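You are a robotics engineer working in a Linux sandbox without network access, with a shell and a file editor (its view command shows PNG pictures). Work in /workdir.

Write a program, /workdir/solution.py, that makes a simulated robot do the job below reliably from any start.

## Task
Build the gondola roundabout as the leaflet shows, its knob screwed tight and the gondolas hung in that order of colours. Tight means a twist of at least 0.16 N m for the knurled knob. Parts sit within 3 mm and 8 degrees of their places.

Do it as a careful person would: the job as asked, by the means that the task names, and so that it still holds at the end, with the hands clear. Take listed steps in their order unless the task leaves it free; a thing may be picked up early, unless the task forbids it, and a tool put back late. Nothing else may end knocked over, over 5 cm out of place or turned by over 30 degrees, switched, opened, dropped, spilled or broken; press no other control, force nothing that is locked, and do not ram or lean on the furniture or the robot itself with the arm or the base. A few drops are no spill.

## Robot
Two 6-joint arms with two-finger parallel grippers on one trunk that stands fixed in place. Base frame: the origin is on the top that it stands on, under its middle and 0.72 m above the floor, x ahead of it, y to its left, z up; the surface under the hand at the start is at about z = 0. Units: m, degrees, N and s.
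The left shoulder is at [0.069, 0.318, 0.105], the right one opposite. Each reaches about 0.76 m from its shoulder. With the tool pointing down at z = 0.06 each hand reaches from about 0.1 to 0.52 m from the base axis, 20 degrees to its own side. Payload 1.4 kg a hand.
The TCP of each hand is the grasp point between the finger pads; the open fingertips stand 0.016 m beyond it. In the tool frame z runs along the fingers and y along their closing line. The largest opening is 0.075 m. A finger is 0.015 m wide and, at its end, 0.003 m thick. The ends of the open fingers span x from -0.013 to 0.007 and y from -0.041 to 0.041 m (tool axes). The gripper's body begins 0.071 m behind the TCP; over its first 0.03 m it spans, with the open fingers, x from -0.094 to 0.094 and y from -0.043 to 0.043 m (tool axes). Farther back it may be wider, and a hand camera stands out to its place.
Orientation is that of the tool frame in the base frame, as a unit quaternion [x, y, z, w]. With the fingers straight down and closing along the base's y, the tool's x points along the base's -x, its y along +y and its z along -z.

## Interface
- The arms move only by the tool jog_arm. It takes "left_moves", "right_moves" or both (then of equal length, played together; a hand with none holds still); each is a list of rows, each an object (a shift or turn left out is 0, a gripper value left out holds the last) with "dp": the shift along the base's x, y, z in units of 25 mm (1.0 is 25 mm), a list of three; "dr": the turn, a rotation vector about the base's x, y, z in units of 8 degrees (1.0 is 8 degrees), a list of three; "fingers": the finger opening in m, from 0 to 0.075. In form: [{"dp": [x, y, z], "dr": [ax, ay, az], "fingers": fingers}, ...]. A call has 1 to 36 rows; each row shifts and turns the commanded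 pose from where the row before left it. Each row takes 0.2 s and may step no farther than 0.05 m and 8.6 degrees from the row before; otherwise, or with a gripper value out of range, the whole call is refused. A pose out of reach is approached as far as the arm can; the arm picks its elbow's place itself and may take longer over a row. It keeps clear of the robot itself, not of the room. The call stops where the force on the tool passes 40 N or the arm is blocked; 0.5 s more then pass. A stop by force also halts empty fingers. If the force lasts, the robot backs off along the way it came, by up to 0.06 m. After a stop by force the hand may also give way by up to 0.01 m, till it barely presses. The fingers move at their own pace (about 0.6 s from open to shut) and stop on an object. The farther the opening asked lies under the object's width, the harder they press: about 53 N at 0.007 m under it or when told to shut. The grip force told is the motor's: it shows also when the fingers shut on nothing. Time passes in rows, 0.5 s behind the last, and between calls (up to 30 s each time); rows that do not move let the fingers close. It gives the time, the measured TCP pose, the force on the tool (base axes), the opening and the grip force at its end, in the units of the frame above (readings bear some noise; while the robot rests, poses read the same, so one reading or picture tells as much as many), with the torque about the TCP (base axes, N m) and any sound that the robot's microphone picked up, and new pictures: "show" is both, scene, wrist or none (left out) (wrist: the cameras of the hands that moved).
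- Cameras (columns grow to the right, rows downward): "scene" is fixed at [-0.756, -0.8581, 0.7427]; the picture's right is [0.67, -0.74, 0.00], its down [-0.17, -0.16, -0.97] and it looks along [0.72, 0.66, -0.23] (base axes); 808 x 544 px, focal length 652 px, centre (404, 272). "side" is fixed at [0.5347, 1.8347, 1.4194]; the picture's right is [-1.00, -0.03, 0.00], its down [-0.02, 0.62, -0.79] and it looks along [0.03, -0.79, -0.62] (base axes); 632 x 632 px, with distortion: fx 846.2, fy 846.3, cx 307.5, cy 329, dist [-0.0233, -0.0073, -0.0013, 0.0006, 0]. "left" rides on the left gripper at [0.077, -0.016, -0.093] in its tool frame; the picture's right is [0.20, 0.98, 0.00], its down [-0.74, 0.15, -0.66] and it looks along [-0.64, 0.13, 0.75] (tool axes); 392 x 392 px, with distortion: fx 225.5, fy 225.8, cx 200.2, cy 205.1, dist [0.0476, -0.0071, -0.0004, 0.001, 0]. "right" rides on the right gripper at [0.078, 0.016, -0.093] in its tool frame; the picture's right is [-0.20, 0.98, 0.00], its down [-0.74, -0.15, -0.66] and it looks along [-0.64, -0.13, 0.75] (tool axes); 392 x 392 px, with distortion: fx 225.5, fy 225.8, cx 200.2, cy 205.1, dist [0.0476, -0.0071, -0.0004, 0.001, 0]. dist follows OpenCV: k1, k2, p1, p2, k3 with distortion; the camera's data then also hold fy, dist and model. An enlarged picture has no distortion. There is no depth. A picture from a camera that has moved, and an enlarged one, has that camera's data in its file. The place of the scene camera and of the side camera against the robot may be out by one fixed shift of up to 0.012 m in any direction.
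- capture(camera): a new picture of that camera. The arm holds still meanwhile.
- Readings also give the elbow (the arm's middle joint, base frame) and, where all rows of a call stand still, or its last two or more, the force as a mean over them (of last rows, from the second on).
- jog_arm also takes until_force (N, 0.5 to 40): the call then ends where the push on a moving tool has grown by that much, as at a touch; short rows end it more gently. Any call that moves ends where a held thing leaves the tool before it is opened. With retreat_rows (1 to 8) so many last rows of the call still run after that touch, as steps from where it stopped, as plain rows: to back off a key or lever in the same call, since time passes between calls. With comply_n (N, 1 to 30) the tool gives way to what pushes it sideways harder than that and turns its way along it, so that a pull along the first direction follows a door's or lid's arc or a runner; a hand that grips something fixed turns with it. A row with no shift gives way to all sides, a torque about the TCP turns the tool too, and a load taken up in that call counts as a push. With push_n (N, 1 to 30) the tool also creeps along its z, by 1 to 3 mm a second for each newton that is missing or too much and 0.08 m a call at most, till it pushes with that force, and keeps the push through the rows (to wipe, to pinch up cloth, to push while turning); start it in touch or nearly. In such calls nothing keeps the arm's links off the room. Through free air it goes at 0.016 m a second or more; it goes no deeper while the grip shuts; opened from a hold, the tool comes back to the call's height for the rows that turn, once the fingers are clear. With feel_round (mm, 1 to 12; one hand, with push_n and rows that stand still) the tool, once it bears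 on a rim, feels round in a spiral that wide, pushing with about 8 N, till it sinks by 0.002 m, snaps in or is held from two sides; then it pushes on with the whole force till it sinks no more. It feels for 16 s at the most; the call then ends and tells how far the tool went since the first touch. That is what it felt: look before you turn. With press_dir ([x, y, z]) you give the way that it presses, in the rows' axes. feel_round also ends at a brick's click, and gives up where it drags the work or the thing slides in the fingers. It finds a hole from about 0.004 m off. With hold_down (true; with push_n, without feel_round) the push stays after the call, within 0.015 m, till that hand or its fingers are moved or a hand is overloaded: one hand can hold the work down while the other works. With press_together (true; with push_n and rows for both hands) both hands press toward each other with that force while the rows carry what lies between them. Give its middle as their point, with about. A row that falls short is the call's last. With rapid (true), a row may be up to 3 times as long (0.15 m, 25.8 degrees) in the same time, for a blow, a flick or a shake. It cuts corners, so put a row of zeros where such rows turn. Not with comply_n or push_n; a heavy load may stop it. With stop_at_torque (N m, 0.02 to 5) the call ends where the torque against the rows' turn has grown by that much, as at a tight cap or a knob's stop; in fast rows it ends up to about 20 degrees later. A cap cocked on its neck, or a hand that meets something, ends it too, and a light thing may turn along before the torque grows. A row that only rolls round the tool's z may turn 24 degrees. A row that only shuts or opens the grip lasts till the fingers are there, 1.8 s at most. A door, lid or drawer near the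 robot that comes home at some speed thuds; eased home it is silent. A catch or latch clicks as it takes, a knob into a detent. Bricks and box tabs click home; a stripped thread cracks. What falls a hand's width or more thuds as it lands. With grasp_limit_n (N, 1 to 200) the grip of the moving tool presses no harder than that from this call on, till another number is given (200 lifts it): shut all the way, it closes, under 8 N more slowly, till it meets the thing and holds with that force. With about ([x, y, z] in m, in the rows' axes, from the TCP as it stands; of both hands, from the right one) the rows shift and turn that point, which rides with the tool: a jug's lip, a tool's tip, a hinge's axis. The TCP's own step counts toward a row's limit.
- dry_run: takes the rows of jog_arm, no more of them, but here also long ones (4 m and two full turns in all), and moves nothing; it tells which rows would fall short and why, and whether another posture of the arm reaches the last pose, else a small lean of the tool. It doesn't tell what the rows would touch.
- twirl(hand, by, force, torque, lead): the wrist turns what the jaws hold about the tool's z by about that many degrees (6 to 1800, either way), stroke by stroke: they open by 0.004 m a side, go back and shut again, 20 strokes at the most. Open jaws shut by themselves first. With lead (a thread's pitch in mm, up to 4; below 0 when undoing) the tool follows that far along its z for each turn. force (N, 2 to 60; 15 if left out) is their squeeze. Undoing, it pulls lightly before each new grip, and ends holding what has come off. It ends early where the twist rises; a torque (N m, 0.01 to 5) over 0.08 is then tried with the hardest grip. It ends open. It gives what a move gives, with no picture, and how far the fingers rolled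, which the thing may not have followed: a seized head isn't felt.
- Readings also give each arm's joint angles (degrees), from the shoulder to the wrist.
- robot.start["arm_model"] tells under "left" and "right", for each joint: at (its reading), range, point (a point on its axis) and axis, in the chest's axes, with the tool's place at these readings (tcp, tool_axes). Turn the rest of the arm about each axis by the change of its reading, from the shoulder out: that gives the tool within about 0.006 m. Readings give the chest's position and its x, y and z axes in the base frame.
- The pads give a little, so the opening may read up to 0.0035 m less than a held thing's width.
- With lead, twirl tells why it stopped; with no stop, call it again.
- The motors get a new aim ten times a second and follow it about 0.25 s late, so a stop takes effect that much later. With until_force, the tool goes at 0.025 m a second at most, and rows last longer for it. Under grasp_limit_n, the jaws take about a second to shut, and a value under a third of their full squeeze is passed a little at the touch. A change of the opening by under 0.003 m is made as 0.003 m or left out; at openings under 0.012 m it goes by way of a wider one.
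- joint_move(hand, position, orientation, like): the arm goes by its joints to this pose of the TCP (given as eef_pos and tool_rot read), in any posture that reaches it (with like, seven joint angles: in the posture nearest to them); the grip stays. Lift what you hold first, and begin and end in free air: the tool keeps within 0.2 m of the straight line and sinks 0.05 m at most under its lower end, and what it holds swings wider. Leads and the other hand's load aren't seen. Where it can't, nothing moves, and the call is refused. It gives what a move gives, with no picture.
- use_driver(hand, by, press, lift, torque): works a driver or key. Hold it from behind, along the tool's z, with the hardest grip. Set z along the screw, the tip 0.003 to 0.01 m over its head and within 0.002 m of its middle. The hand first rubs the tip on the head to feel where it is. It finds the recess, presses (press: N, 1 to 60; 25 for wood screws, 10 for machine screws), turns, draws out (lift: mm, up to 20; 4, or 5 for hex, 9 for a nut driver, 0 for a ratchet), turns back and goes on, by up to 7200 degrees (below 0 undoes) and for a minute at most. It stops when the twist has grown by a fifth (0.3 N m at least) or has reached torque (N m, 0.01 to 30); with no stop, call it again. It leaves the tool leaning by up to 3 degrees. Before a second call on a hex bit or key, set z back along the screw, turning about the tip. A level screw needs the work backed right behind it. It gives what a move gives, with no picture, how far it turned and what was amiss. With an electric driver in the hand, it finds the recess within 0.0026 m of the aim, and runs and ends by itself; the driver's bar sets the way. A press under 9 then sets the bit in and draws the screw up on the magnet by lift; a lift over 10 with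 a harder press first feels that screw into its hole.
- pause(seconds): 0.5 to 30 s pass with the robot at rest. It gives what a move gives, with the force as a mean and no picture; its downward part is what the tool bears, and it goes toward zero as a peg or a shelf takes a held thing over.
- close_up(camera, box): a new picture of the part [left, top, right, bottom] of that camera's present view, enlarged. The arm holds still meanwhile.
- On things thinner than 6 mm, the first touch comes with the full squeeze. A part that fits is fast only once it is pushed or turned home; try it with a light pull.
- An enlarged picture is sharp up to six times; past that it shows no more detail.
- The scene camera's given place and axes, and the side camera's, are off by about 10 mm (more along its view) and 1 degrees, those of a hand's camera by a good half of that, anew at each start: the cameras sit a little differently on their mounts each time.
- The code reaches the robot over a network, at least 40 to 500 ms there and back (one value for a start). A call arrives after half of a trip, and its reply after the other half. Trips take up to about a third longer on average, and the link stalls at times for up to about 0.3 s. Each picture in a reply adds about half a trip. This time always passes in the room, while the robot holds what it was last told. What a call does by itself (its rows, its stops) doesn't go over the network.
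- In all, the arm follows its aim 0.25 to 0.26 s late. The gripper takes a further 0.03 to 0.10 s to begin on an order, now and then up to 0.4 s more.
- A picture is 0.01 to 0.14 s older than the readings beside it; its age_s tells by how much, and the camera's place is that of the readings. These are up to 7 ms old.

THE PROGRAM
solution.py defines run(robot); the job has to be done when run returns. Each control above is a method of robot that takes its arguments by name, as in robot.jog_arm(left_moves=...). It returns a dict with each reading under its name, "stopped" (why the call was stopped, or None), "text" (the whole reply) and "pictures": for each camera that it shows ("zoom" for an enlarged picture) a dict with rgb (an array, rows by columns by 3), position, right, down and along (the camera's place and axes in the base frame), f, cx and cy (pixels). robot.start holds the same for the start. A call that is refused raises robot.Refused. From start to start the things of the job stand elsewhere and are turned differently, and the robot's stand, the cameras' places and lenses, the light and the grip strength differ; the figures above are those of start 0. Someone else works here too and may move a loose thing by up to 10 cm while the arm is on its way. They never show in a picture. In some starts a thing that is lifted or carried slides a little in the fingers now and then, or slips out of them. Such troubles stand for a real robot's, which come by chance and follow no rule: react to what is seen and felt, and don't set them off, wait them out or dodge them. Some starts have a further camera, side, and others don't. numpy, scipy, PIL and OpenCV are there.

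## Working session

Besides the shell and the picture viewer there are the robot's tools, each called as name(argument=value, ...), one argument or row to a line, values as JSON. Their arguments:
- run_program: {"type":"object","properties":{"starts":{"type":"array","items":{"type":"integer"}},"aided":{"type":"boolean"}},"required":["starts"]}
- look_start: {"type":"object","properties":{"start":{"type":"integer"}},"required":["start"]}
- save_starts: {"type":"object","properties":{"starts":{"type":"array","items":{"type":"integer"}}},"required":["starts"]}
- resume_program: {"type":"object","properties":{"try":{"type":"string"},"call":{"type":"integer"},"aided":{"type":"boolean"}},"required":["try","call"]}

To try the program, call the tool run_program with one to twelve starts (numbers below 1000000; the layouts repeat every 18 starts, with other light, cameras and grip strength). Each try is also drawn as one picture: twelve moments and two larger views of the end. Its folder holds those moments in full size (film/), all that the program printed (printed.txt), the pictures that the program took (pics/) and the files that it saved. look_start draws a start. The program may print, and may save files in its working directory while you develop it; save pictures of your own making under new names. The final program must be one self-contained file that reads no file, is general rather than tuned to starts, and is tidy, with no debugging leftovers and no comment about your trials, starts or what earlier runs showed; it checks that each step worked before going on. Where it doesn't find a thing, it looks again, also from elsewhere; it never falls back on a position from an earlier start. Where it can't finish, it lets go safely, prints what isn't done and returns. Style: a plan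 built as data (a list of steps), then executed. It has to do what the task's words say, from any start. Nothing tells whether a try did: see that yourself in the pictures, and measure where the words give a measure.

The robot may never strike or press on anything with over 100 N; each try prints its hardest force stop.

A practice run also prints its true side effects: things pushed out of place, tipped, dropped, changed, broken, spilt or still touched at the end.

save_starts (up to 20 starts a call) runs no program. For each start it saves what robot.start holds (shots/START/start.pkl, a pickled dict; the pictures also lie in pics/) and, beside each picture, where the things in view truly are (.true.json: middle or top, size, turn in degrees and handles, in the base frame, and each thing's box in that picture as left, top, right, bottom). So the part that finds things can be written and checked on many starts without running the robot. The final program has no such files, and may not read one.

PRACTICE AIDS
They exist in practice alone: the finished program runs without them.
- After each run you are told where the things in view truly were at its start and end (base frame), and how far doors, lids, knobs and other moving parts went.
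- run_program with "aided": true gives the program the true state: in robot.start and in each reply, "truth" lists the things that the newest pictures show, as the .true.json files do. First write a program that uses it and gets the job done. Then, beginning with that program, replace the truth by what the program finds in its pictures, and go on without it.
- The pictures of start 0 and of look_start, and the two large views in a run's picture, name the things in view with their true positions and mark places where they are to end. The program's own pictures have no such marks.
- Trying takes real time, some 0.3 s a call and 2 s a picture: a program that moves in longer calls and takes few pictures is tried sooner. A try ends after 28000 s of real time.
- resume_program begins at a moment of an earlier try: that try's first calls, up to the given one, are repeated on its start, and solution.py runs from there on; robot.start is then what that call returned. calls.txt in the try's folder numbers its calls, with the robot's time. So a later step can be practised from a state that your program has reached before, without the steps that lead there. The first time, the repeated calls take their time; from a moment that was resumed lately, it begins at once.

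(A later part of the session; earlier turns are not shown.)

```bash
cd /workdir; cat src/e_fitting.py src/f_finding.py
```

```text
# ---------------------------------------------------------------- finding shapes in pictures

NEUTRAL = 0.25
LINEAR_LIGHT = np.linspace(0, 1, 256, dtype=np.float32) ** 2.2
OPPONENTS = np.array([(16, 34, 6), (40, -60, 20), (20, 40, -60)], np.float32)


@lru_cache(8)
def gradients(view):
    """The gradients of lightness and tint along x and y, in units of the picture's grain."""
    light = cv2.GaussianBlur(cv2.LUT(view.rgb, LINEAR_LIGHT), (0, 0), 0.9)
    gain = (cv2.dilate(light, np.ones((7, 7))) + 0.01) ** -0.55
    dx, dy = (cv2.transform(cv2.Scharr(light, -1, *order, scale=1 / 32) * gain, OPPONENTS) for order in ((1, 0), (0, 1)))
    grain = 0.35 + 2 * float(np.percentile(norm(dx[::3, ::3]), 35))
    return dx / grain, dy / grain


def edge_strength(across, along):
    """0 to 1, from the gradient's size across an expected edge and along it."""
    excess = np.maximum(across - 1.5 * along, 0)
    return excess ** 2 / (excess ** 2 + 1.0)


def as_evidence(view, likeness):
    """A map from 0 to 1 as hundredths over NEUTRAL; hidden pixels tell nothing."""
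    return ((likeness - NEUTRAL) * 100 * view.clear).astype(np.int8)


@lru_cache(24)
def edge_maps(view, blur):
    """For eight directions, the evidence of an edge of that direction at or near each pixel."""
    dx, dy = gradients(view)
    xx, xy, yy = (np.einsum("ijk,ijk->ij", a, b) for a, b in ((dx, dx), (dx, dy), (dy, dy)))
    sizes = [np.sqrt(np.abs(xx * c * c + 2 * xy * c * s + yy * s * s)) for c, s, _ in heading(np.arange(8) * 22.5).tolist()]
    maps = []
    for k, across in enumerate(sizes):
        crest = across >= 1.05 * cv2.GaussianBlur(across, (0, 0), 1.5)
        strength = edge_strength(across, sizes[k - 4]) * crest
        strength = cv2.dilate(strength, cv2.getStructuringElement(cv2.MORPH_ELLIPSE, (2 * blur + 1,) * 2))
        maps.append(as_evidence(view, cv2.GaussianBlur(strength, (0, 0), 0.5 + 0.6 * blur)))
    return maps


@lru_cache(100)
def colour_map(view, colour):
    """The evidence that each pixel has a colour of COLOURS."""
    hsv = cv2.cvtColor(cv2.GaussianBlur(view.rgb, (0, 0), 0.7), cv2.COLOR_RGB2HSV_FULL)
    low, high = np.transpose(COLOURS[colour])
    away = np.arange(256)[:, None] * (360 / 256, 1 / 255, 1 / 255) - (low + high) / 2
    off = np.maximum(np.abs(wrap(away)) - (high - low) / 2, 0) / (4.0, 0.07, 0.08)
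    hue, saturation, value = cv2.split(cv2.LUT(hsv, np.exp(-off[None] ** 2 / 2).astype(np.float32)))
    glare = 0.7 * (view.rgb[..., 1] > 240) * (colour in ("wood", "brass", "cream"))
    return as_evidence(view, np.maximum(hue * saturation * value, glare))


def eye_in(pose, view):
    return apply(inverse(pose), view.pose[:3, 3])


def hidden(view, points, others):
    """Which points lie behind the camera or behind one of the other (shape, pose) pairs."""
    eye = view.pose[:3, 3]
    behind = view.depth(points) < 0.02
    for shape, pose in others:
        near = ~behind & (norm(np.cross(unit(points - eye), apply(pose, shape.middle) - eye)) < shape.reach)
        if near.any():
            behind[near] = shape.hides(apply(inverse(pose), points[near]), eye_in(pose, view))
    return behind


def unhidden(view, points, others):
    seen = view.shows(view.project(points), 3)
    seen[seen] = ~hidden(view, points[seen], others)
    return seen


def edge_marks(view, shape, pose, count):
    """Outline points of a shape with their pixels, the normals there, weights and play."""
    points, runs, weights, play = shape.outline(eye_in(pose, view), count)
    pixels = view.project(apply(pose, points))
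    along = unit(view.project(apply(pose, points + runs * MM)) - pixels)
    return points, pixels, np.c_[-along[:, 1], along[:, 0]], weights, play


def direction_bins(normals):
    return np.round(np.arctan2(normals[:, 1], normals[:, 0]) / (math.pi / 8)).astype(int) % 8


def slide(view, shape, pose, shifts, others=(), blur=0):
    """How well the shape matches the picture when it is moved by each of these shifts."""
    middle = apply(pose, shape.middle)
    offsets = view.project(middle + shifts) - view.project(middle)
    span = int(min(np.abs(offsets).max() + 2, 160))
    points, pixels, normals, weights, _ = edge_marks(view, shape, pose, 110)
    skin, colours = shape.skin(eye_in(pose, view), 30)
    edges = edge_maps(view, blur)
    groups = ((points, pixels, [edges[k] for k in direction_bins(normals)], weights),
              (skin, view.project(apply(pose, skin)), [colour_map(view, c) for c in colours], np.ones(len(skin))))
    scores = []
    for points, pixels, images, weights in groups:
        total = np.zeros((2 * span + 1,) * 2, np.float32)
        for k in np.flatnonzero(~hidden(view, apply(pose, points), others)):
            low = pixels[k].round().astype(int) - span
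            (u0, v0), (u1, v1) = np.maximum(low, 0), np.minimum(low + len(total), view.size)
            if u0 < u1 and v0 < v1:
                total[v0 - low[1]:v1 - low[1], u0 - low[0]:u1 - low[0]] += (
                    np.float32(weights[k]) * images[k][v0:v1, u0:u1])
        scores.append(NEUTRAL + total / (100 * max(weights.sum(), 1e-6)))
    return sample(scores[0] * (0.25 + 0.75 * scores[1]), offsets + span)


@dataclass
class Edges:
    """Edges found in one picture: for outline points, a pixel and the normal of the edge there."""
    view: View
    points: np.ndarray
    pixels: np.ndarray
    normals: np.ndarray
    strength: np.ndarray
    weights: np.ndarray
    noise: np.ndarray
    trust: np.ndarray = None

    def misses(self, pose):
        """In units of the expected noise."""
        return ((self.view.project(apply(pose, self.points)) - self.pixels) * self.normals).sum(1) / self.noise

    def weigh(self, pose):
        """Trusts each edge by how well it agrees with this pose."""
        self.trust = 0.5 * np.sqrt(self.weights * self.strength) / (1 + (self.misses(pose) / 1.5) ** 2)
        return self

    def equations(self, pose, centre):
        """Weighted misses, and their slopes with a shift of the shape and a turn about centre."""
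        misses = self.misses(pose)
        slopes = np.transpose([self.misses(shift(step) @ pose) - misses for step in np.eye(3) * 1e-5]) / 1e-5
        levers = apply(pose, self.points) - centre
        return np.c_[slopes, np.radians(np.cross(levers, slopes))] * self.trust[:, None], misses * self.trust


def find_edges(view, shape, pose, tolerance, others=(), count=300):
    """Takes for each outline point the likeliest edge across it, within about tolerance (m)."""
    marks = edge_marks(view, shape, pose, count)
    seen = unhidden(view, apply(pose, marks[0]), others)
    points, pixels, normals, weights, play = (values[seen] for values in marks)
    if not len(points):
        return Edges(view, points, pixels, normals, weights, weights, play)
    noise = np.clip(np.hypot(tolerance, play) * view.focal[0] / view.depth(apply(pose, points)), 0.6, 16)
    steps = np.arange(-int(2.5 * noise.max()) - 2, int(2.5 * noise.max()) + 3)
    lines = pixels[:, None] + steps[:, None] * normals[:, None]
    dx, dy = (sample(g, lines) for g in gradients(view))
    nx, ny = normals[:, 0, None, None], normals[:, 1, None, None]
    across = norm(dx * nx + dy * ny)
    strength = edge_strength(across, norm(dy * nx - dx * ny)) * view.shows(lines)
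    before, here, after = across[:, :-2], across[:, 1:-1], across[:, 2:]
    strength = strength[:, 1:-1] * (here > before) * (here >= after)
    best = (strength * here ** 0.3 * np.exp(-0.5 * (steps[1:-1] / (1.5 * noise[:, None])) ** 2)).argmax(1)
    pick = np.arange(len(best)), best
    curve = np.minimum(before[pick] - 2 * here[pick] + after[pick], -1e-6)
    offset = steps[1:-1][best] + np.clip(0.5 * (before[pick] - after[pick]) / curve, -0.5, 0.5)
    return Edges(view, points, pixels + offset[:, None] * normals, normals, strength[pick], weights, noise)


@dataclass
class Fit:
    pose: np.ndarray
    edges: float       # share of the visible outline that was found
    colour: float      # share of the visible surface that has its colour
    shown: float       # how many whole outlines the pictures show between them
    found: list

    @property
    def score(self):
        return self.edges * (0.25 + 0.75 * self.colour) * min(1.0, self.shown / 0.3)


def spin_lock(shape, pose):
    """A stiffness that keeps a round shape from spinning about its own axis while it is fitted."""
    axis = np.r_[0, 0, 0, pose[:3, 2]]
    return np.outer(axis, axis) * (0.0 if shape.period else 1e4)


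def fit(views, shape, pose, spread, others=(), prior=None, tolerance=1.2 * MM, count=300, rounds=5):
    """Refines a pose on the edges in these pictures.

    spread tells how far it may be from the prior: along x, y, z (m) and about them (degrees).
    """
    prior = pose if prior is None else prior
    stiffness, middle = 1 / np.array(spread, float) ** 2, shift(shape.middle)
    for width in np.geomspace(tolerance, 0.15 * MM, rounds):
        found = [find_edges(view, shape, pose, width, others, count) for view in views]
        for _ in range(2):
            matrix = np.diag(stiffness) + spin_lock(shape, pose)
            pull = stiffness * np.concatenate(difference(prior @ middle, pose @ middle))
            for edges in found:
                slopes, misses = edges.weigh(pose).equations(pose, apply(pose, shape.middle))
                matrix, pull = matrix + slopes.T @ slopes, pull + slopes.T @ misses
            step = -np.linalg.solve(matrix, pull)
            pose = moved(pose @ middle, step[:3], step[3:]) @ inverse(middle)
    return rate(shape, pose, found, others, count)


def rate(shape, pose, found, others, count):
    hits = sum((e.weights * e.strength * (np.abs(e.misses(pose)) < 2)).sum() for e in found)
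    likeness = []
    for view in (edges.view for edges in found):
        skin, colours = shape.skin(eye_in(pose, view), 40)
        seen = unhidden(view, apply(pose, skin), others)
        pixels = view.project(apply(pose, skin[seen])).round().astype(int)
        likeness += [NEUTRAL + colour_map(view, c)[v, u] / 100 for c, (u, v) in zip(colours[seen], pixels)]
    return Fit(pose, hits / max(sum(e.weights.sum() for e in found), 1.0),
               float(np.mean(likeness)) if likeness else 0.0, sum(len(e.points) for e in found) / count, found)


def fit_beside(views, shape, pose, landmark, others):
    """Fits a shape while each camera's place is corrected by a landmark, a (shape, pose) pair, in its picture."""
    count, middle = 260, shift(shape.middle)
    stiffness = 1 / np.r_[[4 * MM] * 3, [6] * 3, ([1.5 * MM] * 3 + [0.15] * 3) * len(views)] ** 2
    priors = [pose @ middle] + [view.pose for view in views]
    for width in np.geomspace(MM, 0.15 * MM, 5):
        found = [find_edges(view, shape, pose, width, others, count) for view in views]
        fixed = [find_edges(view, *landmark, width, [(shape, pose), *others], count) for view in views]
        for _ in range(2):
            now = [pose @ middle] + [view.pose for view in views]
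            matrix, pull = np.diag(stiffness), stiffness * np.ravel([difference(*pair) for pair in zip(priors, now)])
            matrix[:6, :6] += spin_lock(shape, pose)
            for k, view in enumerate(views):
                for edges, at, moves in ((found[k], pose, 1.0), (fixed[k], landmark[1], 0.0)):
                    own, misses = edges.weigh(at).equations(at, now[0][:3, 3])
                    slopes, used = np.c_[own * moves, -edges.equations(at, view.pose[:3, 3])[0]], np.r_[:6, 6 * k + 6:6 * k + 12]
                    matrix[np.ix_(used, used)] += slopes.T @ slopes
                    pull[used] += slopes.T @ misses
            steps = -np.linalg.solve(matrix, pull).reshape(-1, 2, 3)
            pose = moved(now[0], *steps[0]) @ inverse(middle)
            for view, step in zip(views, steps[1:]):
                view.pose = moved(view.pose, *step)
    return rate(shape, pose, found, others, count), rate(*landmark, fixed, [(shape, pose), *others], count)


# ---------------------------------------------------------------- calibration

VIEW_SPREAD = np.array([0.7 * MM] * 3 + [0.15] * 3)
RESTING = np.array([0.02, 0.02, 0.2 * MM, 0.1, 0.1, 10.0])


def camera_slopes(view):
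    """How the camera shifts and turns with each calibration value."""
    kin, values, columns = view.kin, view.kin.calibration, []
    for step in np.diag(ARM_SPREAD) * 1e-3:
        kin.set_calibration(values + step)
        columns.append(np.concatenate(difference(view.pose, kin.camera(view.q))) / step.sum())
    kin.set_calibration(values)
    return np.transpose(columns)


def calibrate(kins, sightings, rounds):
    """Adjusts the arms' calibration and the things' poses to the (thing, Edges) pairs together."""
    things = list(dict.fromkeys(thing for thing, _ in sightings))
    views = list(dict.fromkeys(edges.view for _, edges in sightings))
    spreads = {**dict.fromkeys(kins, ARM_SPREAD), **dict.fromkeys(views, VIEW_SPREAD),
               **dict.fromkeys(things, RESTING)}
    spread = np.concatenate(list(spreads.values()))
    columns = dict(zip(spreads, np.split(np.arange(len(spread)), np.cumsum([len(s) for s in spreads.values()]))))
    priors = {thing: thing.pose for thing in things}
    for _ in range(rounds):
        now = np.zeros(len(spread))
        for kin in kins:
            now[columns[kin]] = kin.calibration
        for thing in things:
            now[columns[thing]] = np.concatenate(difference(priors[thing], thing.pose))
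        matrix, pull = np.diag(spread ** -2.0), now / spread ** 2
        for view in views:
            view.place()
        by_arm = {view: camera_slopes(view) for view in views}
        for thing, edges in sightings:
            view = edges.view
            own, misses = edges.equations(thing.pose, thing.pose[:3, 3])
            camera = -edges.equations(thing.pose, view.pose[:3, 3])[0]
            slopes = np.c_[own, camera, camera @ by_arm[view]]
            used = np.r_[columns[thing], columns[view], columns[view.kin]]
            matrix[np.ix_(used, used)] += slopes.T @ slopes
            pull[used] += slopes.T @ misses
        step = -np.linalg.solve(matrix, pull)
        for kin in kins:
            kin.set_calibration(kin.calibration + step[columns[kin]])
        for thing in things:
            thing.pose = moved(thing.pose, *step[columns[thing]].reshape(2, 3))
        for view in views:
            view.pose = moved(view.kin.camera(view.q), *step[columns[view]].reshape(2, 3))


# ---------------------------------------------------------------- finding things on the table

CELL = 5 * MM
TABLE_GRID = np.stack(np.meshgrid(np.arange(-0.2, 0.75, CELL), np.arange(-0.7, 0.95, CELL), 0.0,
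                                  indexing="ij"), -1)[:, :, 0]


def colour_at(views, colour, points):
    """How far the pictures agree that these points have a colour."""
    total, count = np.zeros(points.shape[:-1]), np.full(points.shape[:-1], 0.3)
    for view in views:
        distance = norm(points - view.pose[:3, 3])
        near = (distance < 0.65) & (view.depth(points) > 0.6 * distance)
        if near.any():
            pixels = view.project(points[near])
            shown = view.shows(pixels)
            total[near] += shown * sample(colour_map(view, colour).astype(np.float32) / 100 + NEUTRAL, pixels)
            count[near] += shown
    return total / count


def blobs(heat, radius, count):
    """The places of the strongest spots of about this radius in a map over TABLE_GRID; NaN is unknown."""
    known = np.isfinite(heat).astype(float)
    inner, outer = (cv2.GaussianBlur(np.nan_to_num(heat), (0, 0), size) / (cv2.GaussianBlur(known, (0, 0), size) + 0.1)
                    for size in (0.6 * radius / CELL, 1.5 * radius / CELL))
    spots = (inner - 0.9 * outer) * known
    peaks = (spots == ndimage.maximum_filter(spots, int(2 * radius / CELL) | 1)) & (spots > max(0.02, 0.3 * spots.max()))
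    return TABLE_GRID[peaks][np.argsort(-spots[peaks])[:count]]


def level_shifts(radius, step):
    steps = np.arange(-radius, radius + step / 2, step)
    shifts = np.array(list(itertools.product(steps, steps, [0.0])))
    return shifts[norm(shifts) <= radius]


def best_slide(views, shape, poses, shifts, others=(), blur=0):
    """Of these poses, each moved by each of the shifts, the one that matches best: its score and itself."""
    scores = np.array([np.mean([slide(view, shape, pose, shifts, others, blur) for view in views], 0) for pose in poses])
    which, where = np.unravel_index(scores.argmax(), scores.shape)
    return scores.max(), shift(shifts[where]) @ poses[which]


def slide_across(view, shape, pose, reach, others=()):
    """The shift across the line of sight, up to reach, with which a shape matches a picture best."""
    shifts = level_shifts(reach, reach / 16) @ view.pose[:3, :3].T
    blur = int(np.clip(0.8 * MM * view.scale(apply(pose, shape.middle)), 1, 4))
    scores = slide(view, shape, pose, shifts, others, blur)
    return shifts[(scores * (1 - 0.15 * norm(shifts) / reach)).argmax()]


def best_views(views, centre, radius, count):
    """The pictures that show most of this ball, and show it largest."""
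    rim = centre + np.r_[np.eye(3), -np.eye(3), np.zeros((1, 3))] * radius
    worth = [((view.shows(view.project(rim)) & (view.depth(rim) > 0.03)).mean() - 0.5) * view.focal[0]
             / norm(centre - view.pose[:3, 3]) for view in views]
    return [views[k] for k in np.argsort(worth)[::-1][:count] if worth[k] > 0]


def fit_alone(view, shape, poses, others=()):
    """Fits a large shape in one picture whose camera may be some degrees off."""
    eye, pose = view.pose[:3, 3], poses[0]
    for degrees in (10, 3):
        ray = apply(pose, shape.middle) - eye
        reach = math.radians(degrees) * norm(ray)
        slid = best_slide([view], shape, poses, level_shifts(reach, reach / 24) @ view.pose[:3, :3].T, others, blur=3)[1]
        by = slid[:3, 3] - pose[:3, 3]
        swivel = pose_of(eye, np.degrees(np.cross(unit(ray), unit(ray + by)))) @ shift(-eye)
        found = fit([view], shape, swivel @ shift(-by) @ slid, (0.02, 0.02, 0.02, 2, 2, 4), others, tolerance=6 * MM, rounds=7)
        pose = found.pose
        poses = pose @ turn(2, [-3, 0, 3])
        if found.edges > 0.7:
            break
    return found


def locate_base(views):
    shape, level = KINDS["base"].shape, TRAY_TOP * MM

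    def ring_colours(view, pose):
        rim = heading(np.arange(0, 360, 45)) * 8.5
        return sum(sample(colour_map(view, colour).astype(np.float32), view.project(
            apply(pose, (rim + (x * SOCKET_OFFSET, y * SOCKET_OFFSET, PLATE_TOP)) * MM))).mean()
            for x, y, colour in SOCKETS.values())

    best = []
    for place in blobs(colour_at(views, "white", TABLE_GRID + UP * (level + PLATE_TOP * MM)), 0.1, 4) + UP * level:
        fits = [fit_alone(view, shape, upright(place, np.arange(-45, 45, 6)))
                for view in best_views(views, place, 0.07, 3)]
        best = max(best, fits, key=lambda group: sum(f.score for f in group))
    if not best or max(f.score for f in best) < 0.5:
        raise Trouble("the base was not found")
    clearest = max(best, key=lambda f: f.score * f.shown)
    pose = max(clearest.pose @ turn(2, np.arange(0, 360, 90)), key=lambda p: ring_colours(clearest.found[0].view, p))
    return upright([*np.median([f.pose[:2, 3] for f in best if f.score > 0.5], 0), level], bearing(pose[:3, 0]))


def sight_base(views, base):
    """The base's edges in each of the pictures that show it well."""
    fits = [fit_alone(view, base.kind.shape, base.pose @ turn(2, np.arange(-8, 9, 4)))
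            for view in best_views(views, base.pose[:3, 3], 0.05, len(views))]
    return [(base, f.found[0]) for f in fits if f.score > 0.5 and f.shown > 0.35]


def locate_fingers(kin, views):
    """Finds where the camera sits on the tool, from the open fingers that all its pictures show."""
    faces = []
    for rings in (finger_rings(side, WIDE)[:3] for side in (-1, 1)):
        faces += [Face(rings[0], "dark")] + [Face(np.array([low[k - 1], low[k], high[k], high[k - 1]]), "dark")
                                             for high, low in zip(rings, rings[1:]) for k in range(4)]
    shape, view = Shape(faces, 360), copy.copy(views[0])
    shape.painted[:] = False
    view.rgb, view.pose = np.mean([v.rgb for v in views], 0).astype(np.uint8), kin.told_mount
    view.clear = np.ones_like(view.clear)
    shifts = level_shifts(20 * MM, 0.5 * MM) @ view.pose[:3, :3].T
    poses = [shift(view.pose[:3, 2] * depth * MM) for depth in range(-20, 21, 2)]
    pose = best_slide([view], shape, poses, shifts, blur=1)[1]
    for _ in range(2):
        found = fit([view], shape, pose, (0.01, 0.01, 0.01, 0.4, 0.4, 0.4), prior=np.eye(4), tolerance=0.8 * MM)
        pose = found.pose
    debug("fingers", kin.side, found.score, difference(np.eye(4), pose))  # dev
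    if found.edges < 0.4:
        raise Trouble(f"the {kin.side} camera does not show its fingers")
    kin.camera_in_tool = inverse(pose) @ kin.told_mount
    kin.set_calibration(kin.calibration)


def locate_tray(views, base):
    """Finds the tray on which the base stands."""
    shape, others = KINDS["tray"].shape, [(base.kind.shape, base.pose)]
    pose = upright(base.pose[:3, 3])
    return fit(views, shape, pose, (0.02, 0.02, 0.1 * MM, 0.01, 0.01, 1), others, tolerance=6 * MM, count=900).pose


STANDING = (0.02, 0.02, 1.5 * MM, 1, 1, 20)
LYING = (0.02, 0.02, 3 * MM, 8, 8, 20)
LIKELY = 0.27    # the least score of a fit that is believed


def resting_poses(kind, place, levels, manner):
    """The poses in which a part may rest with its colour over this place."""
    if manner == "standing":
        poses = turn(2, np.arange(0, kind.shape.period or 1, min(30, 600 / kind.radius)))
    elif manner == "lying" and kind.lying:
        poses = raised(turn(2, np.arange(0, 360, 18)) @ turn(1, kind.lying[0]), kind.lying[1] * MM)
    elif manner == "leaning" and len(levels) > 1 and not kind.shape.period:
        poses, levels = turn(2, np.arange(0, 360, 45)) @ turn(1, min(450 / kind.radius, 25)), [0.7 * max(levels)]
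    else:
        return []
    poses = np.concatenate([raised(poses, level) for level in levels])
    return shift((place - apply(poses, kind.spot)) * (1, 1, 0)) @ poses


def guesses(room, kind, views, cells):
    """Yields fits of a kind of part at likely places among these cells, the cheaply found ones first."""
    others, floor = room.shapes(), TABLE_GRID[cells] + np.outer(room.level(TABLE_GRID[cells]), UP)

    def heat_at(height):
        heat = np.full(cells.shape, np.nan)
        heat[cells] = colour_at(views, kind.colour, floor + UP * height)
        return heat

    def fits(places, manner, reach, view_count):
        slid = []
        for place in places:
            levels = np.unique(room.level(place + heading(np.arange(0, 360, 45)) * min(kind.radius, 30) * MM))
            poses = resting_poses(kind, place, levels, manner)
            near = best_views(views, place + kind.spot, 0.7 * kind.shape.reach, 5)
            if len(poses) and len(near) > 1:
                slid.append((*best_slide(near[:view_count], kind.shape, poses, level_shifts(reach, 1.2 * MM), others, 1), near))
        for _, pose, near in sorted(slid, key=lambda entry: -entry[0])[:3]:
            yield fit(near, kind.shape, pose, STANDING if manner == "standing" else LYING, others, tolerance=2 * MM, count=150)

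    radius, heat = min(kind.radius, 60) * MM, heat_at(kind.spot[2])
    yield from fits(blobs(heat, radius, 5), "standing", 0.016 + radius / 4, 4)
    yield from fits(blobs(heat_at(min(radius, 0.02)), radius, 3), "lying", 0.016, 3)
    yield from fits(blobs(heat, radius, 5), "leaning", 0.016, 3)
    step = max(7, round(kind.radius * MM / CELL))
    tiles = TABLE_GRID[::step, ::step][ndimage.maximum_filter(np.nan_to_num(heat), step)[::step, ::step] > 0.4]
    swept = list(fits(tiles, "standing", 0.75 * step * CELL, 2))
    yield from swept
    yield from fits([found.pose[:3, 3] * (1, 1, 0) for found in swept], "leaning", 0.016, 3)


def locate_part(room, kind, views, cells):
    """The best fit of a kind of part on the free ones among these cells of TABLE_GRID, or None."""
    best = None
    for found in guesses(room, kind, views, cells & room.vacant(TABLE_GRID + UP * TRAY_TOP * MM + kind.spot)):
        if found.score > (best.score if best else 0.5 * LIKELY) and room.has_space(kind, found.pose):
            best = found
            if best.score > kind.sure:
                break
    return best
```

```bash
cd /workdir; cat src/g_room.py src/h_arm.py
```

```text
# ---------------------------------------------------------------- what the arms have to keep clear of

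FAR = 0.04
TRUNK = [drum(58, 0, 160), box((-260, 30), (-55, 55), (100, 800))]
TABLE = box((-900, 900), (-1500, 1500), (-100, 0))
# Round the tray, in its frame: the leaflet and its stand, a rack, a box, two benches and the wall.
FURNITURE = [box((-3, 8), (-290, 140), (0, 305)).at(shift((0.195, 0, -TRAY_TOP * MM)) @ turn(1, 29)),
             box((215, 400), (-290, 130), (-9, 25)), box((260, 400), (-290, 130), (-9, 100)), box((155, 385), (-475, -335), (-9, 40)),
             box((145, 400), (-700, -465), (-9, 40)), box((-130, 500), (525, 1500), (-9, 185)),
             box((-300, 500), (-1800, -715), (-9, 230)), box((390, 600), (-1800, 1500), (-9, 1500))]
# Until they have been seen: whatever stands on the table, and whatever stands round it.
UNSEEN_PARTS = [box((-900, 900), (-1500, 1500), (0, 95))]
UNSEEN_FURNITURE = UNSEEN_PARTS + [box((near, 900), (-1500, 1500), (0, top))
                                   for near, top in ((100, 205), (520, 300), (600, 1500))]


def gaps_to(groups, some_balls):
    """The gap from each ball to the nearest solid of these groups, up to FAR."""
    flat = some_balls.reshape(-1, 4)
    gaps = np.full(len(flat), FAR)
    lows, highs = np.array((flat[:, :3] - flat[:, 3:] - FAR).T), np.array((flat[:, :3] + flat[:, 3:] + FAR).T)
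    for solids in filter(None, groups):
        corners = np.concatenate([solid.corners for solid in solids])
        near = np.flatnonzero(lows[2] < corners[:, 2].max())
        for k in (1, 0):
            near = near[(lows[k, near] < corners[:, k].max()) & (highs[k, near] > corners[:, k].min())]
        for solid in solids if len(near) else ():
            gaps[near] = np.minimum(gaps[near], solid.distances(flat[near, :3]) - flat[near, 3])
    return gaps.reshape(some_balls.shape[:-1])


def thinned(some_balls):
    """All the large balls and a few of the small ones."""
    radii = some_balls.reshape(-1, *some_balls.shape[-2:])[0, :, 3]
    return some_balls[..., (radii > 15 * MM) | (np.arange(len(radii)) % 3 == 0), :]


def gap_between(ones, others):
    """Roughly the least gap between two sets of balls; either may be a stack of sets."""
    ones, others = thinned(ones).astype(np.float32), thinned(others).astype(np.float32)
    a, b = ones[..., :3], np.swapaxes(others[..., :3], -1, -2)
    squares = (a * a).sum(-1)[..., None] + (b * b).sum(-2)[..., None, :] - 2 * a @ b
    return (np.sqrt(np.abs(squares)) - ones[..., 3, None] - others[..., None, :, 3]).min((-1, -2))


def sight_lines(eyes, targets):
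    """Small balls along the lines from the eyes to the targets, but for their ends."""
    way = unit(targets - eyes)
    points = np.linspace(eyes + 0.03 * way, targets - 0.02 * way, 30, axis=1)
    return np.concatenate([points, np.full(points.shape[:2] + (1,), 4 * MM)], -1)


class Room:
    """What is known of the table and of the things on it."""

    def __init__(self, names):
        self.things = {name: Thing(name, KINDS[name.rstrip(" 12")]) for name in ("tray", "base", *names)}
        self.tray, self.base = self.things["tray"], self.things["base"]
        self.parts = [self.things[name] for name in names]
        self.robot = list(TRUNK)
        self.unseen = UNSEEN_FURNITURE

    @property
    def fixtures(self):
        return self.robot + ([] if self.tray.pose is None else [solid.at(self.tray.pose) for solid in FURNITURE])

    def standing(self, ignore=()):
        return [thing for thing in self.things.values() if thing.pose is not None and thing not in ignore]

    def shapes(self, ignore=()):
        """The shapes that may hide something from a camera, with their poses."""
        return [(thing.kind.shape, thing.pose) for thing in self.standing(ignore)]

    def obstacles(self, ignore=()):
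        """Groups of solids: all that stands on the table or round it."""
        return [[solid] for solid in self.fixtures] + [thing.solids for thing in self.standing(ignore)]

    def floor(self):
        tray = [] if self.tray.pose is None else [box(TRAY_X, TRAY_Y, (-TRAY_TOP, 0)).at(self.tray.pose)]
        return [[TABLE], tray]

    def level(self, points):
        """The height of the tray or of the bare table under these points."""
        x, y, _ = np.moveaxis(apply(inverse(self.tray.pose), points), -1, 0) / MM
        return TRAY_TOP * MM * ((x > TRAY_X[0]) & (x < TRAY_X[1]) & (y > TRAY_Y[0]) & (y < TRAY_Y[1]))

    def vacant(self, points):
        """Where nothing is known to stand."""
        return gaps_to(self.obstacles(), np.insert(points, 3, 0.0, -1)) > 3 * MM

    def has_space(self, kind, pose):
        body = placed(pose, np.r_[kind.balls, [[*kind.spot, 7 * MM]]])
        return gaps_to([thing.solids for thing in self.standing()], body).min() > -4 * MM


# ---------------------------------------------------------------- moving an arm

LEVERS = np.array([6.5, 6.5, 6, 4, 3, 2.5]) * MM   # about how far a degree of each joint moves the hand
BERTH = 16 * MM
SLACK = 3.0
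# A joint stands still while its command lies within a band round it, which widens with its load.
BAND = np.array([0.3, 0.25, 0.25, 0.6, 0.65, 0.68])
BAND_PER_LOAD = np.array([0.105, 0.105, 0.105, 0.55, 0.55, 0.55])
BAND_MIDDLE = np.array([0, -0.05, -0.12, 0, 0, 0])
# A command of one row moves it by a share of what exceeds a threshold, which also grows with its load.
PULSE = np.array([0.6, 0.8, 0.75, 0.6, 0.9, 0.9])
PULSE_PER_LOAD = np.array([0, 0.14, 0.14, 0.9, 0.9, 0.9])
PULSE_SHARE = np.array([0.9, 0.9, 0.9, 0.5, 0.36, 0.45])


def travel(one, other):
    return norm((one - other) * LEVERS)


def batches(items, size):
    return [items[first:first + size] for first in range(0, len(items), size)]


def eased(count):
    return (1 - np.cos(np.linspace(0, math.pi, count + 1)[1:])) / 2


class Arm:
    """Moves one arm without touching anything, and takes pictures with its camera."""

    def __init__(self, robot, room, side):
        self.robot, self.room, self.side = robot, room, side
        self.kin = Kinematics(side, robot.start)
        self.lens = View(robot.start["pictures"][side], self.kin)
        self.other, self.load, self.load_in_tool = None, None, None
        self.random = np.random.default_rng(0)
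        self.home = np.array([25.0 * self.kin.sign, -20, 72, 78, 0, 0])
        self.read(robot.start)
        self.aim, self.adrift = self.q, True
        self.lead, self.stickiness = np.zeros(6), np.zeros((6, 2))
        self.lookouts = self.random.uniform((-125, -60, 35, -50, -62, -110), (125, 75, 160, 83, 62, 110), (70000, 6))
        self.place_lookouts()
        foot = self.kin.foot[:2] / MM
        room.robot += [drum(55, 0, 150, foot + (10, 0)), box(foot[0] + np.array([-40, 40]), foot[1] + np.array([-103, 103]), (0, 22))]

    def place_lookouts(self):
        """Keeps those of the sampled postures that bring the camera over the table."""
        cameras = np.concatenate([self.kin.camera(some) for some in np.array_split(self.lookouts, 20)])
        keep = (cameras[:, 2, 3] > 0.07) & (cameras[:, 2, 3] < 0.55) & (cameras[:, 2, 2] < 0.5) & (cameras[:, 0, 3] > -0.1)
        self.lookouts, self.cameras = self.lookouts[keep], cameras[keep].astype(np.float32)

    def read(self, reply):
        self.reply = reply
        self.q = (self.kin.joints_of(reply[f"{self.side}_joint angles"])
                  + self.kin.flange_joints(self.kin.flange_read(reply))) / 2
        self.opening = max(reply[f"{self.side}_opening"], 0.0)

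    @property
    def tool(self):
        return self.kin.tool(self.q)

    # -------- keeping clear

    def hand(self):
        """The hand as it is, with its load: balls in the tool frame."""
        load = placed(self.load_in_tool, self.load.kind.balls) if self.load else np.zeros((0, 4))
        return np.r_[hand_balls(self.kin, self.opening), load]

    def body(self, q, hand=None):
        return np.concatenate([link_balls(self.kin, q), placed(self.kin.tool(q), self.hand() if hand is None else hand)], -2)

    def clearance(self, q, hand=None, ignore=(), alone=False):
        """The least gap at each of these postures; alone leaves the other arm out."""
        body = self.body(q, hand)
        upper, fore, wrist, camera, rest = np.split(body, np.cumsum(
            [len(UPPER_ARM_BALLS), len(FOREARM_BALLS), len(WRIST_BALLS), len(LEFT_CAMERA_BALLS)]), -2)
        ahead = ((wrist[..., 0, :3] - self.kin.foot) * heading(q[..., 0])).sum(-1)
        may_graze = 8 * MM * (body[..., 3:, 3] < 4 * MM)    # the fingertips and the load may come down to the table
        gaps = [gaps_to(self.room.obstacles(ignore) + [self.room.unseen], body[..., 3:, :]).min(-1),
                (gaps_to(self.room.floor(), body[..., 3:, :]) + may_graze).min(-1),
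                gap_between(camera, np.concatenate([upper, fore], -2)), gap_between(rest, upper), ahead - 0.06]
        if not alone:
            gaps.append(gap_between(body, self.other.body(self.other.q)) - 15 * MM)
        return np.min(gaps, 0)

    def route(self, goal):
        """Postures that lead to the goal by straight joint moves; None if there is no way."""
        start = self.q
        tight = self.clearance(np.array([start, goal])) - 1.5 * MM

        def free(one, other):
            q = np.linspace(one, other, int(travel(one, other) / (9 * MM)) + 3)
            needed = np.minimum(tight[0] + 0.15 * travel(q, start), tight[1] + 0.15 * travel(q, goal))
            return (self.clearance(q) >= np.minimum(needed, BERTH)).all()

        if free(start, goal):
            return [goal]
        for count in (40, 200):
            share, lift = self.random.uniform(-0.2, 1.2, (count, 1)).clip(0, 1), self.random.uniform(0.1, 1, (count, 1))
            vias = start + share * (goal - start)
            vias += lift * ((self.home - vias) * (0, 1, 1, 0.5, 0.5, 0.3) + self.random.normal(0, count ** 0.5 * 1.5, (count, 6)))
            vias = vias[(self.kin.slack(vias) > SLACK) & (np.abs(vias[:, 4]) < 70) & (self.clearance(vias) > BERTH)]
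            nodes = np.r_[[start, goal], vias]
            lengths, checked = travel(nodes[:, None], nodes) + 0.05, set()
            for _ in range(count * 2):
                total, before = dijkstra(lengths, indices=1, return_predecessors=True)
                if np.isinf(total[0]):
                    break
                path = [0]
                while path[-1] != 1:
                    path.append(before[path[-1]])
                for a, b in zip(path, path[1:]):
                    if (a, b) not in checked and not free(nodes[a], nodes[b]):
                        lengths[a, b] = lengths[b, a] = np.inf
                        break
                    checked.add((a, b))
                else:
                    return list(nodes[path[1:]])
        return None

    # -------- moving

    def play(self, aims, fingers=None, **options):
        """Commands these postures, one to a row."""
        rows = []
        for aim in aims:
            by, rotvec = difference(self.kin.flange(self.aim), self.kin.flange(aim))
            count = int(max(norm(by) / 0.049, norm(rotvec) / 8.5)) + 1
            row = {"dp": (by / 0.025 / count).tolist(), "dr": (rotvec / 8 / count).tolist()}
            rows += [row if fingers is None else {**row, "fingers": float(fingers)}] * count
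            self.aim = aim
        for batch in batches(rows, 36):
            self.read(self.robot.jog_arm(**{f"{self.side}_moves": batch}, **options))
            hindrance = self.reply["stopped"] or next((key for key in self.reply if "out of reach" in key), None)
            if hindrance:
                debug("hindered", self.reply["text"])  # dev
                self.aim, self.adrift = self.q, True
                raise Trouble(f"the {self.side} arm was stopped: {hindrance}")

    def neutral(self, q):
        """The command under which the joints rest at q without straining either way."""
        return q + BAND_MIDDLE

    def glide(self, path, rest=2, friction=1.0, **options):
        """Follows these postures, each joint led by as much as its friction takes."""
        path = np.array(path)
        ahead = np.diff(np.r_[[self.q], path], axis=0)
        way = np.tanh(ahead / np.maximum(np.abs(ahead).max(1, keepdims=True), 1e-6) * np.abs(ahead).sum(0).max() / 0.12)
        leads = friction * way * (BAND + BAND_PER_LOAD * np.abs(self.kin.weight_torques(path))) / 2
        aims, self.lead = self.neutral(path) + leads, leads[-1]
        self.play(list(aims) + [aims[-1]] * rest, **options)

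    def swing(self, goal, rest=0):
        """A straight move of the joints."""
        count = int(max(travel(self.q, goal) / 0.032, norm(goal - self.q) / 6.5)) + 2
        self.glide(self.q + np.outer(eased(count), goal - self.q), rest)

    def line(self, goal, speed=0.06, rest=2, **options):
        """A straight move of the tool to this pose."""
        start = self.tool
        by, rotvec = difference(start, goal)
        count = int(max(norm(by), norm(rotvec) * 2 * MM) / (0.2 * speed)) + 2
        path = self.kin.joints(np.array([moved(start, by * share, rotvec * share) for share in eased(count)]))
        if self.kin.slack(path).min() < min(0.8, self.kin.slack(self.q) - 0.1):
            raise Trouble(f"the {self.side} arm cannot reach there")
        self.glide(path, rest, friction=1.5, **options)

    def nudge(self, step):
        """Moves the joints by fractions of a degree, with a brief pulse, and learns how hard they stick."""
        start, way = self.q, np.sign(step) * (np.abs(step) * LEVERS > 0.12 * MM)
        which = np.arange(6), (way > 0).astype(int)
        rest = np.r_[self.aim[0] - self.lead[0], self.neutral(start)[1:]]
        threshold = PULSE + PULSE_PER_LOAD * np.abs(self.kin.weight_torques(start)) + self.stickiness[which]
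        self.lead = np.zeros(6)
        self.play([rest + way * (threshold + np.minimum(np.abs(step) / PULSE_SHARE, np.abs(step) + 1))] + [rest + step] * 2)
        short = way * (step - (self.q - start))
        self.stickiness[which] = np.clip(self.stickiness[which] + np.clip(0.5 * short / PULSE_SHARE, -0.15, 0.15), -0.4, 0.6)

    def settle(self, goal, tolerance):
        """Nudges the tool to within this distance of a pose."""
        for _ in range(7):
            by, rotvec = difference(self.tool, goal)
            if norm(by) < tolerance:
                return
            weights = np.repeat([1 / MM, 0.4], 3)
            slopes = self.kin.slopes(self.q, self.kin.flange(self.q)[:3, 3])[:, 1:] * weights[:, None]
            reluctance = np.diag([1.0, 3.0, 0.1, 0.1, 0.1])
            self.nudge(np.r_[0, np.linalg.solve(slopes.T @ slopes + reluctance, slopes.T @ (np.r_[by, rotvec] * weights))])

    def follow(self, route):
        for via in route[:-1]:
            self.swing(via)
        self.swing(route[-1], rest=2)
        if self.adrift and self.clearance(self.q) > BERTH:
            self.regain_aim()

    def regain_aim(self):
        """After a stop the commanded pose is unknown; an absolute move makes it known again."""
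        flange = self.kin.flange(self.q)
        self.aim, self.lead, self.adrift = self.q, np.zeros(6), False
        self.read(self.robot.joint_move(hand=self.side, position=flange[:3, 3].tolist(),
                                        orientation=Rotation.from_matrix(flange[:3, :3]).as_quat().tolist()))

    def go(self, goal):
        """Moves through free air to this posture, and sends the other arm home if it is in the way."""
        crowded = self.clearance(goal) < min(BERTH, self.clearance(goal, alone=True))
        route = None if crowded else self.route(goal)
        if route is None:
            self.other.follow(self.other.route(self.other.home) or [self.other.q])
            route = self.route(goal)
        if route is None:
            raise Trouble(f"the {self.side} arm finds no free way")
        self.follow(route)

    def set_fingers(self, opening, **options):
        self.play([self.aim], opening, **options)

    # -------- looking

    def sights(self, targets, radius):
        """Yields for each target the rays to it from all lookouts, and which of them have a ball there in the picture."""
        self.lens.opening = self.opening
        self.lens.place()
        self.lens.hide_own_gripper(3 * MM)
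        window = cv2.distanceTransform(np.pad(self.lens.clear, 1), cv2.DIST_L2, 3)
        for target in targets:
            rays = np.float32(target) - self.cameras[:, :3, 3]
            local = np.einsum("ni,nij->nj", rays, self.cameras[:, :3, :3])
            room = sample(window, self.lens.project(apply(self.lens.pose, local)).clip(-9, 999) + 1)
            yield rays, (local[:, 2] > 0.08) & (room * local[:, 2] > 6 * local[:, 2] + radius * self.lens.focal[0])

    def vantages(self, costs, target, ignore, avoid):
        """Yields the lookouts that are free, with nothing between camera and target, cheapest first."""
        for batch in batches(np.argsort(costs)[:np.isfinite(costs).sum()], 100):
            q = self.lookouts[batch]
            good = self.clearance(q) > 1.3 * BERTH
            if target is not None:
                sight = sight_lines(self.cameras[batch, :3, 3], target)
                good &= ((gaps_to(self.room.obstacles(ignore), sight).min(1) > 0)
                         & (gap_between(sight, link_balls(self.kin, q)) > 0) & (gap_between(sight[:, :-3], avoid[0]) > 0))
            yield from (posture for posture in q[good] if gap_between(self.body(posture), avoid).min() > 0.04)

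    def go_to_lookout(self, costs, target=None, ignore=(), avoid=None):
        """Moves to the lookout that costs least; False if none will do. avoid holds postures of the other arm."""
        avoid = self.other.body(np.array([self.other.q]) if avoid is None else avoid)
        for posture in itertools.islice(self.vantages(costs + 0.2 * travel(self.lookouts, self.q), target, ignore, avoid), 4):
            route = self.route(posture)
            if route:
                self.follow(route)
                return True
        return False

    def look(self, target=None, radius=0.0):
        """A picture from the hand's camera: the whole, or enlarged round a ball."""
        if target is None:
            picture = self.robot.capture(camera=self.side)["pictures"][self.side]
        else:
            self.lens.pose = self.kin.camera(self.q)
            size = self.lens.size.min()
            half = int(np.clip(radius * self.lens.scale(target), size / 12 + 1, size / 2))
            low = (self.lens.project(target) - half).clip(0, size - 2 * half).round().astype(int)
            picture = self.robot.close_up(camera=self.side, box=[*low.tolist(), *(low + 2 * half).tolist()])["pictures"]["zoom"]
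        view = View(picture, self.kin, self.opening)
        view.hide_own_gripper(1.2 * MM)
        view.hide_balls(np.r_[link_balls(self.kin, self.q)[:len(UPPER_ARM_BALLS)],
                              self.other.body(self.other.q, hand_balls(self.other.kin, self.other.opening))])
        return view
```

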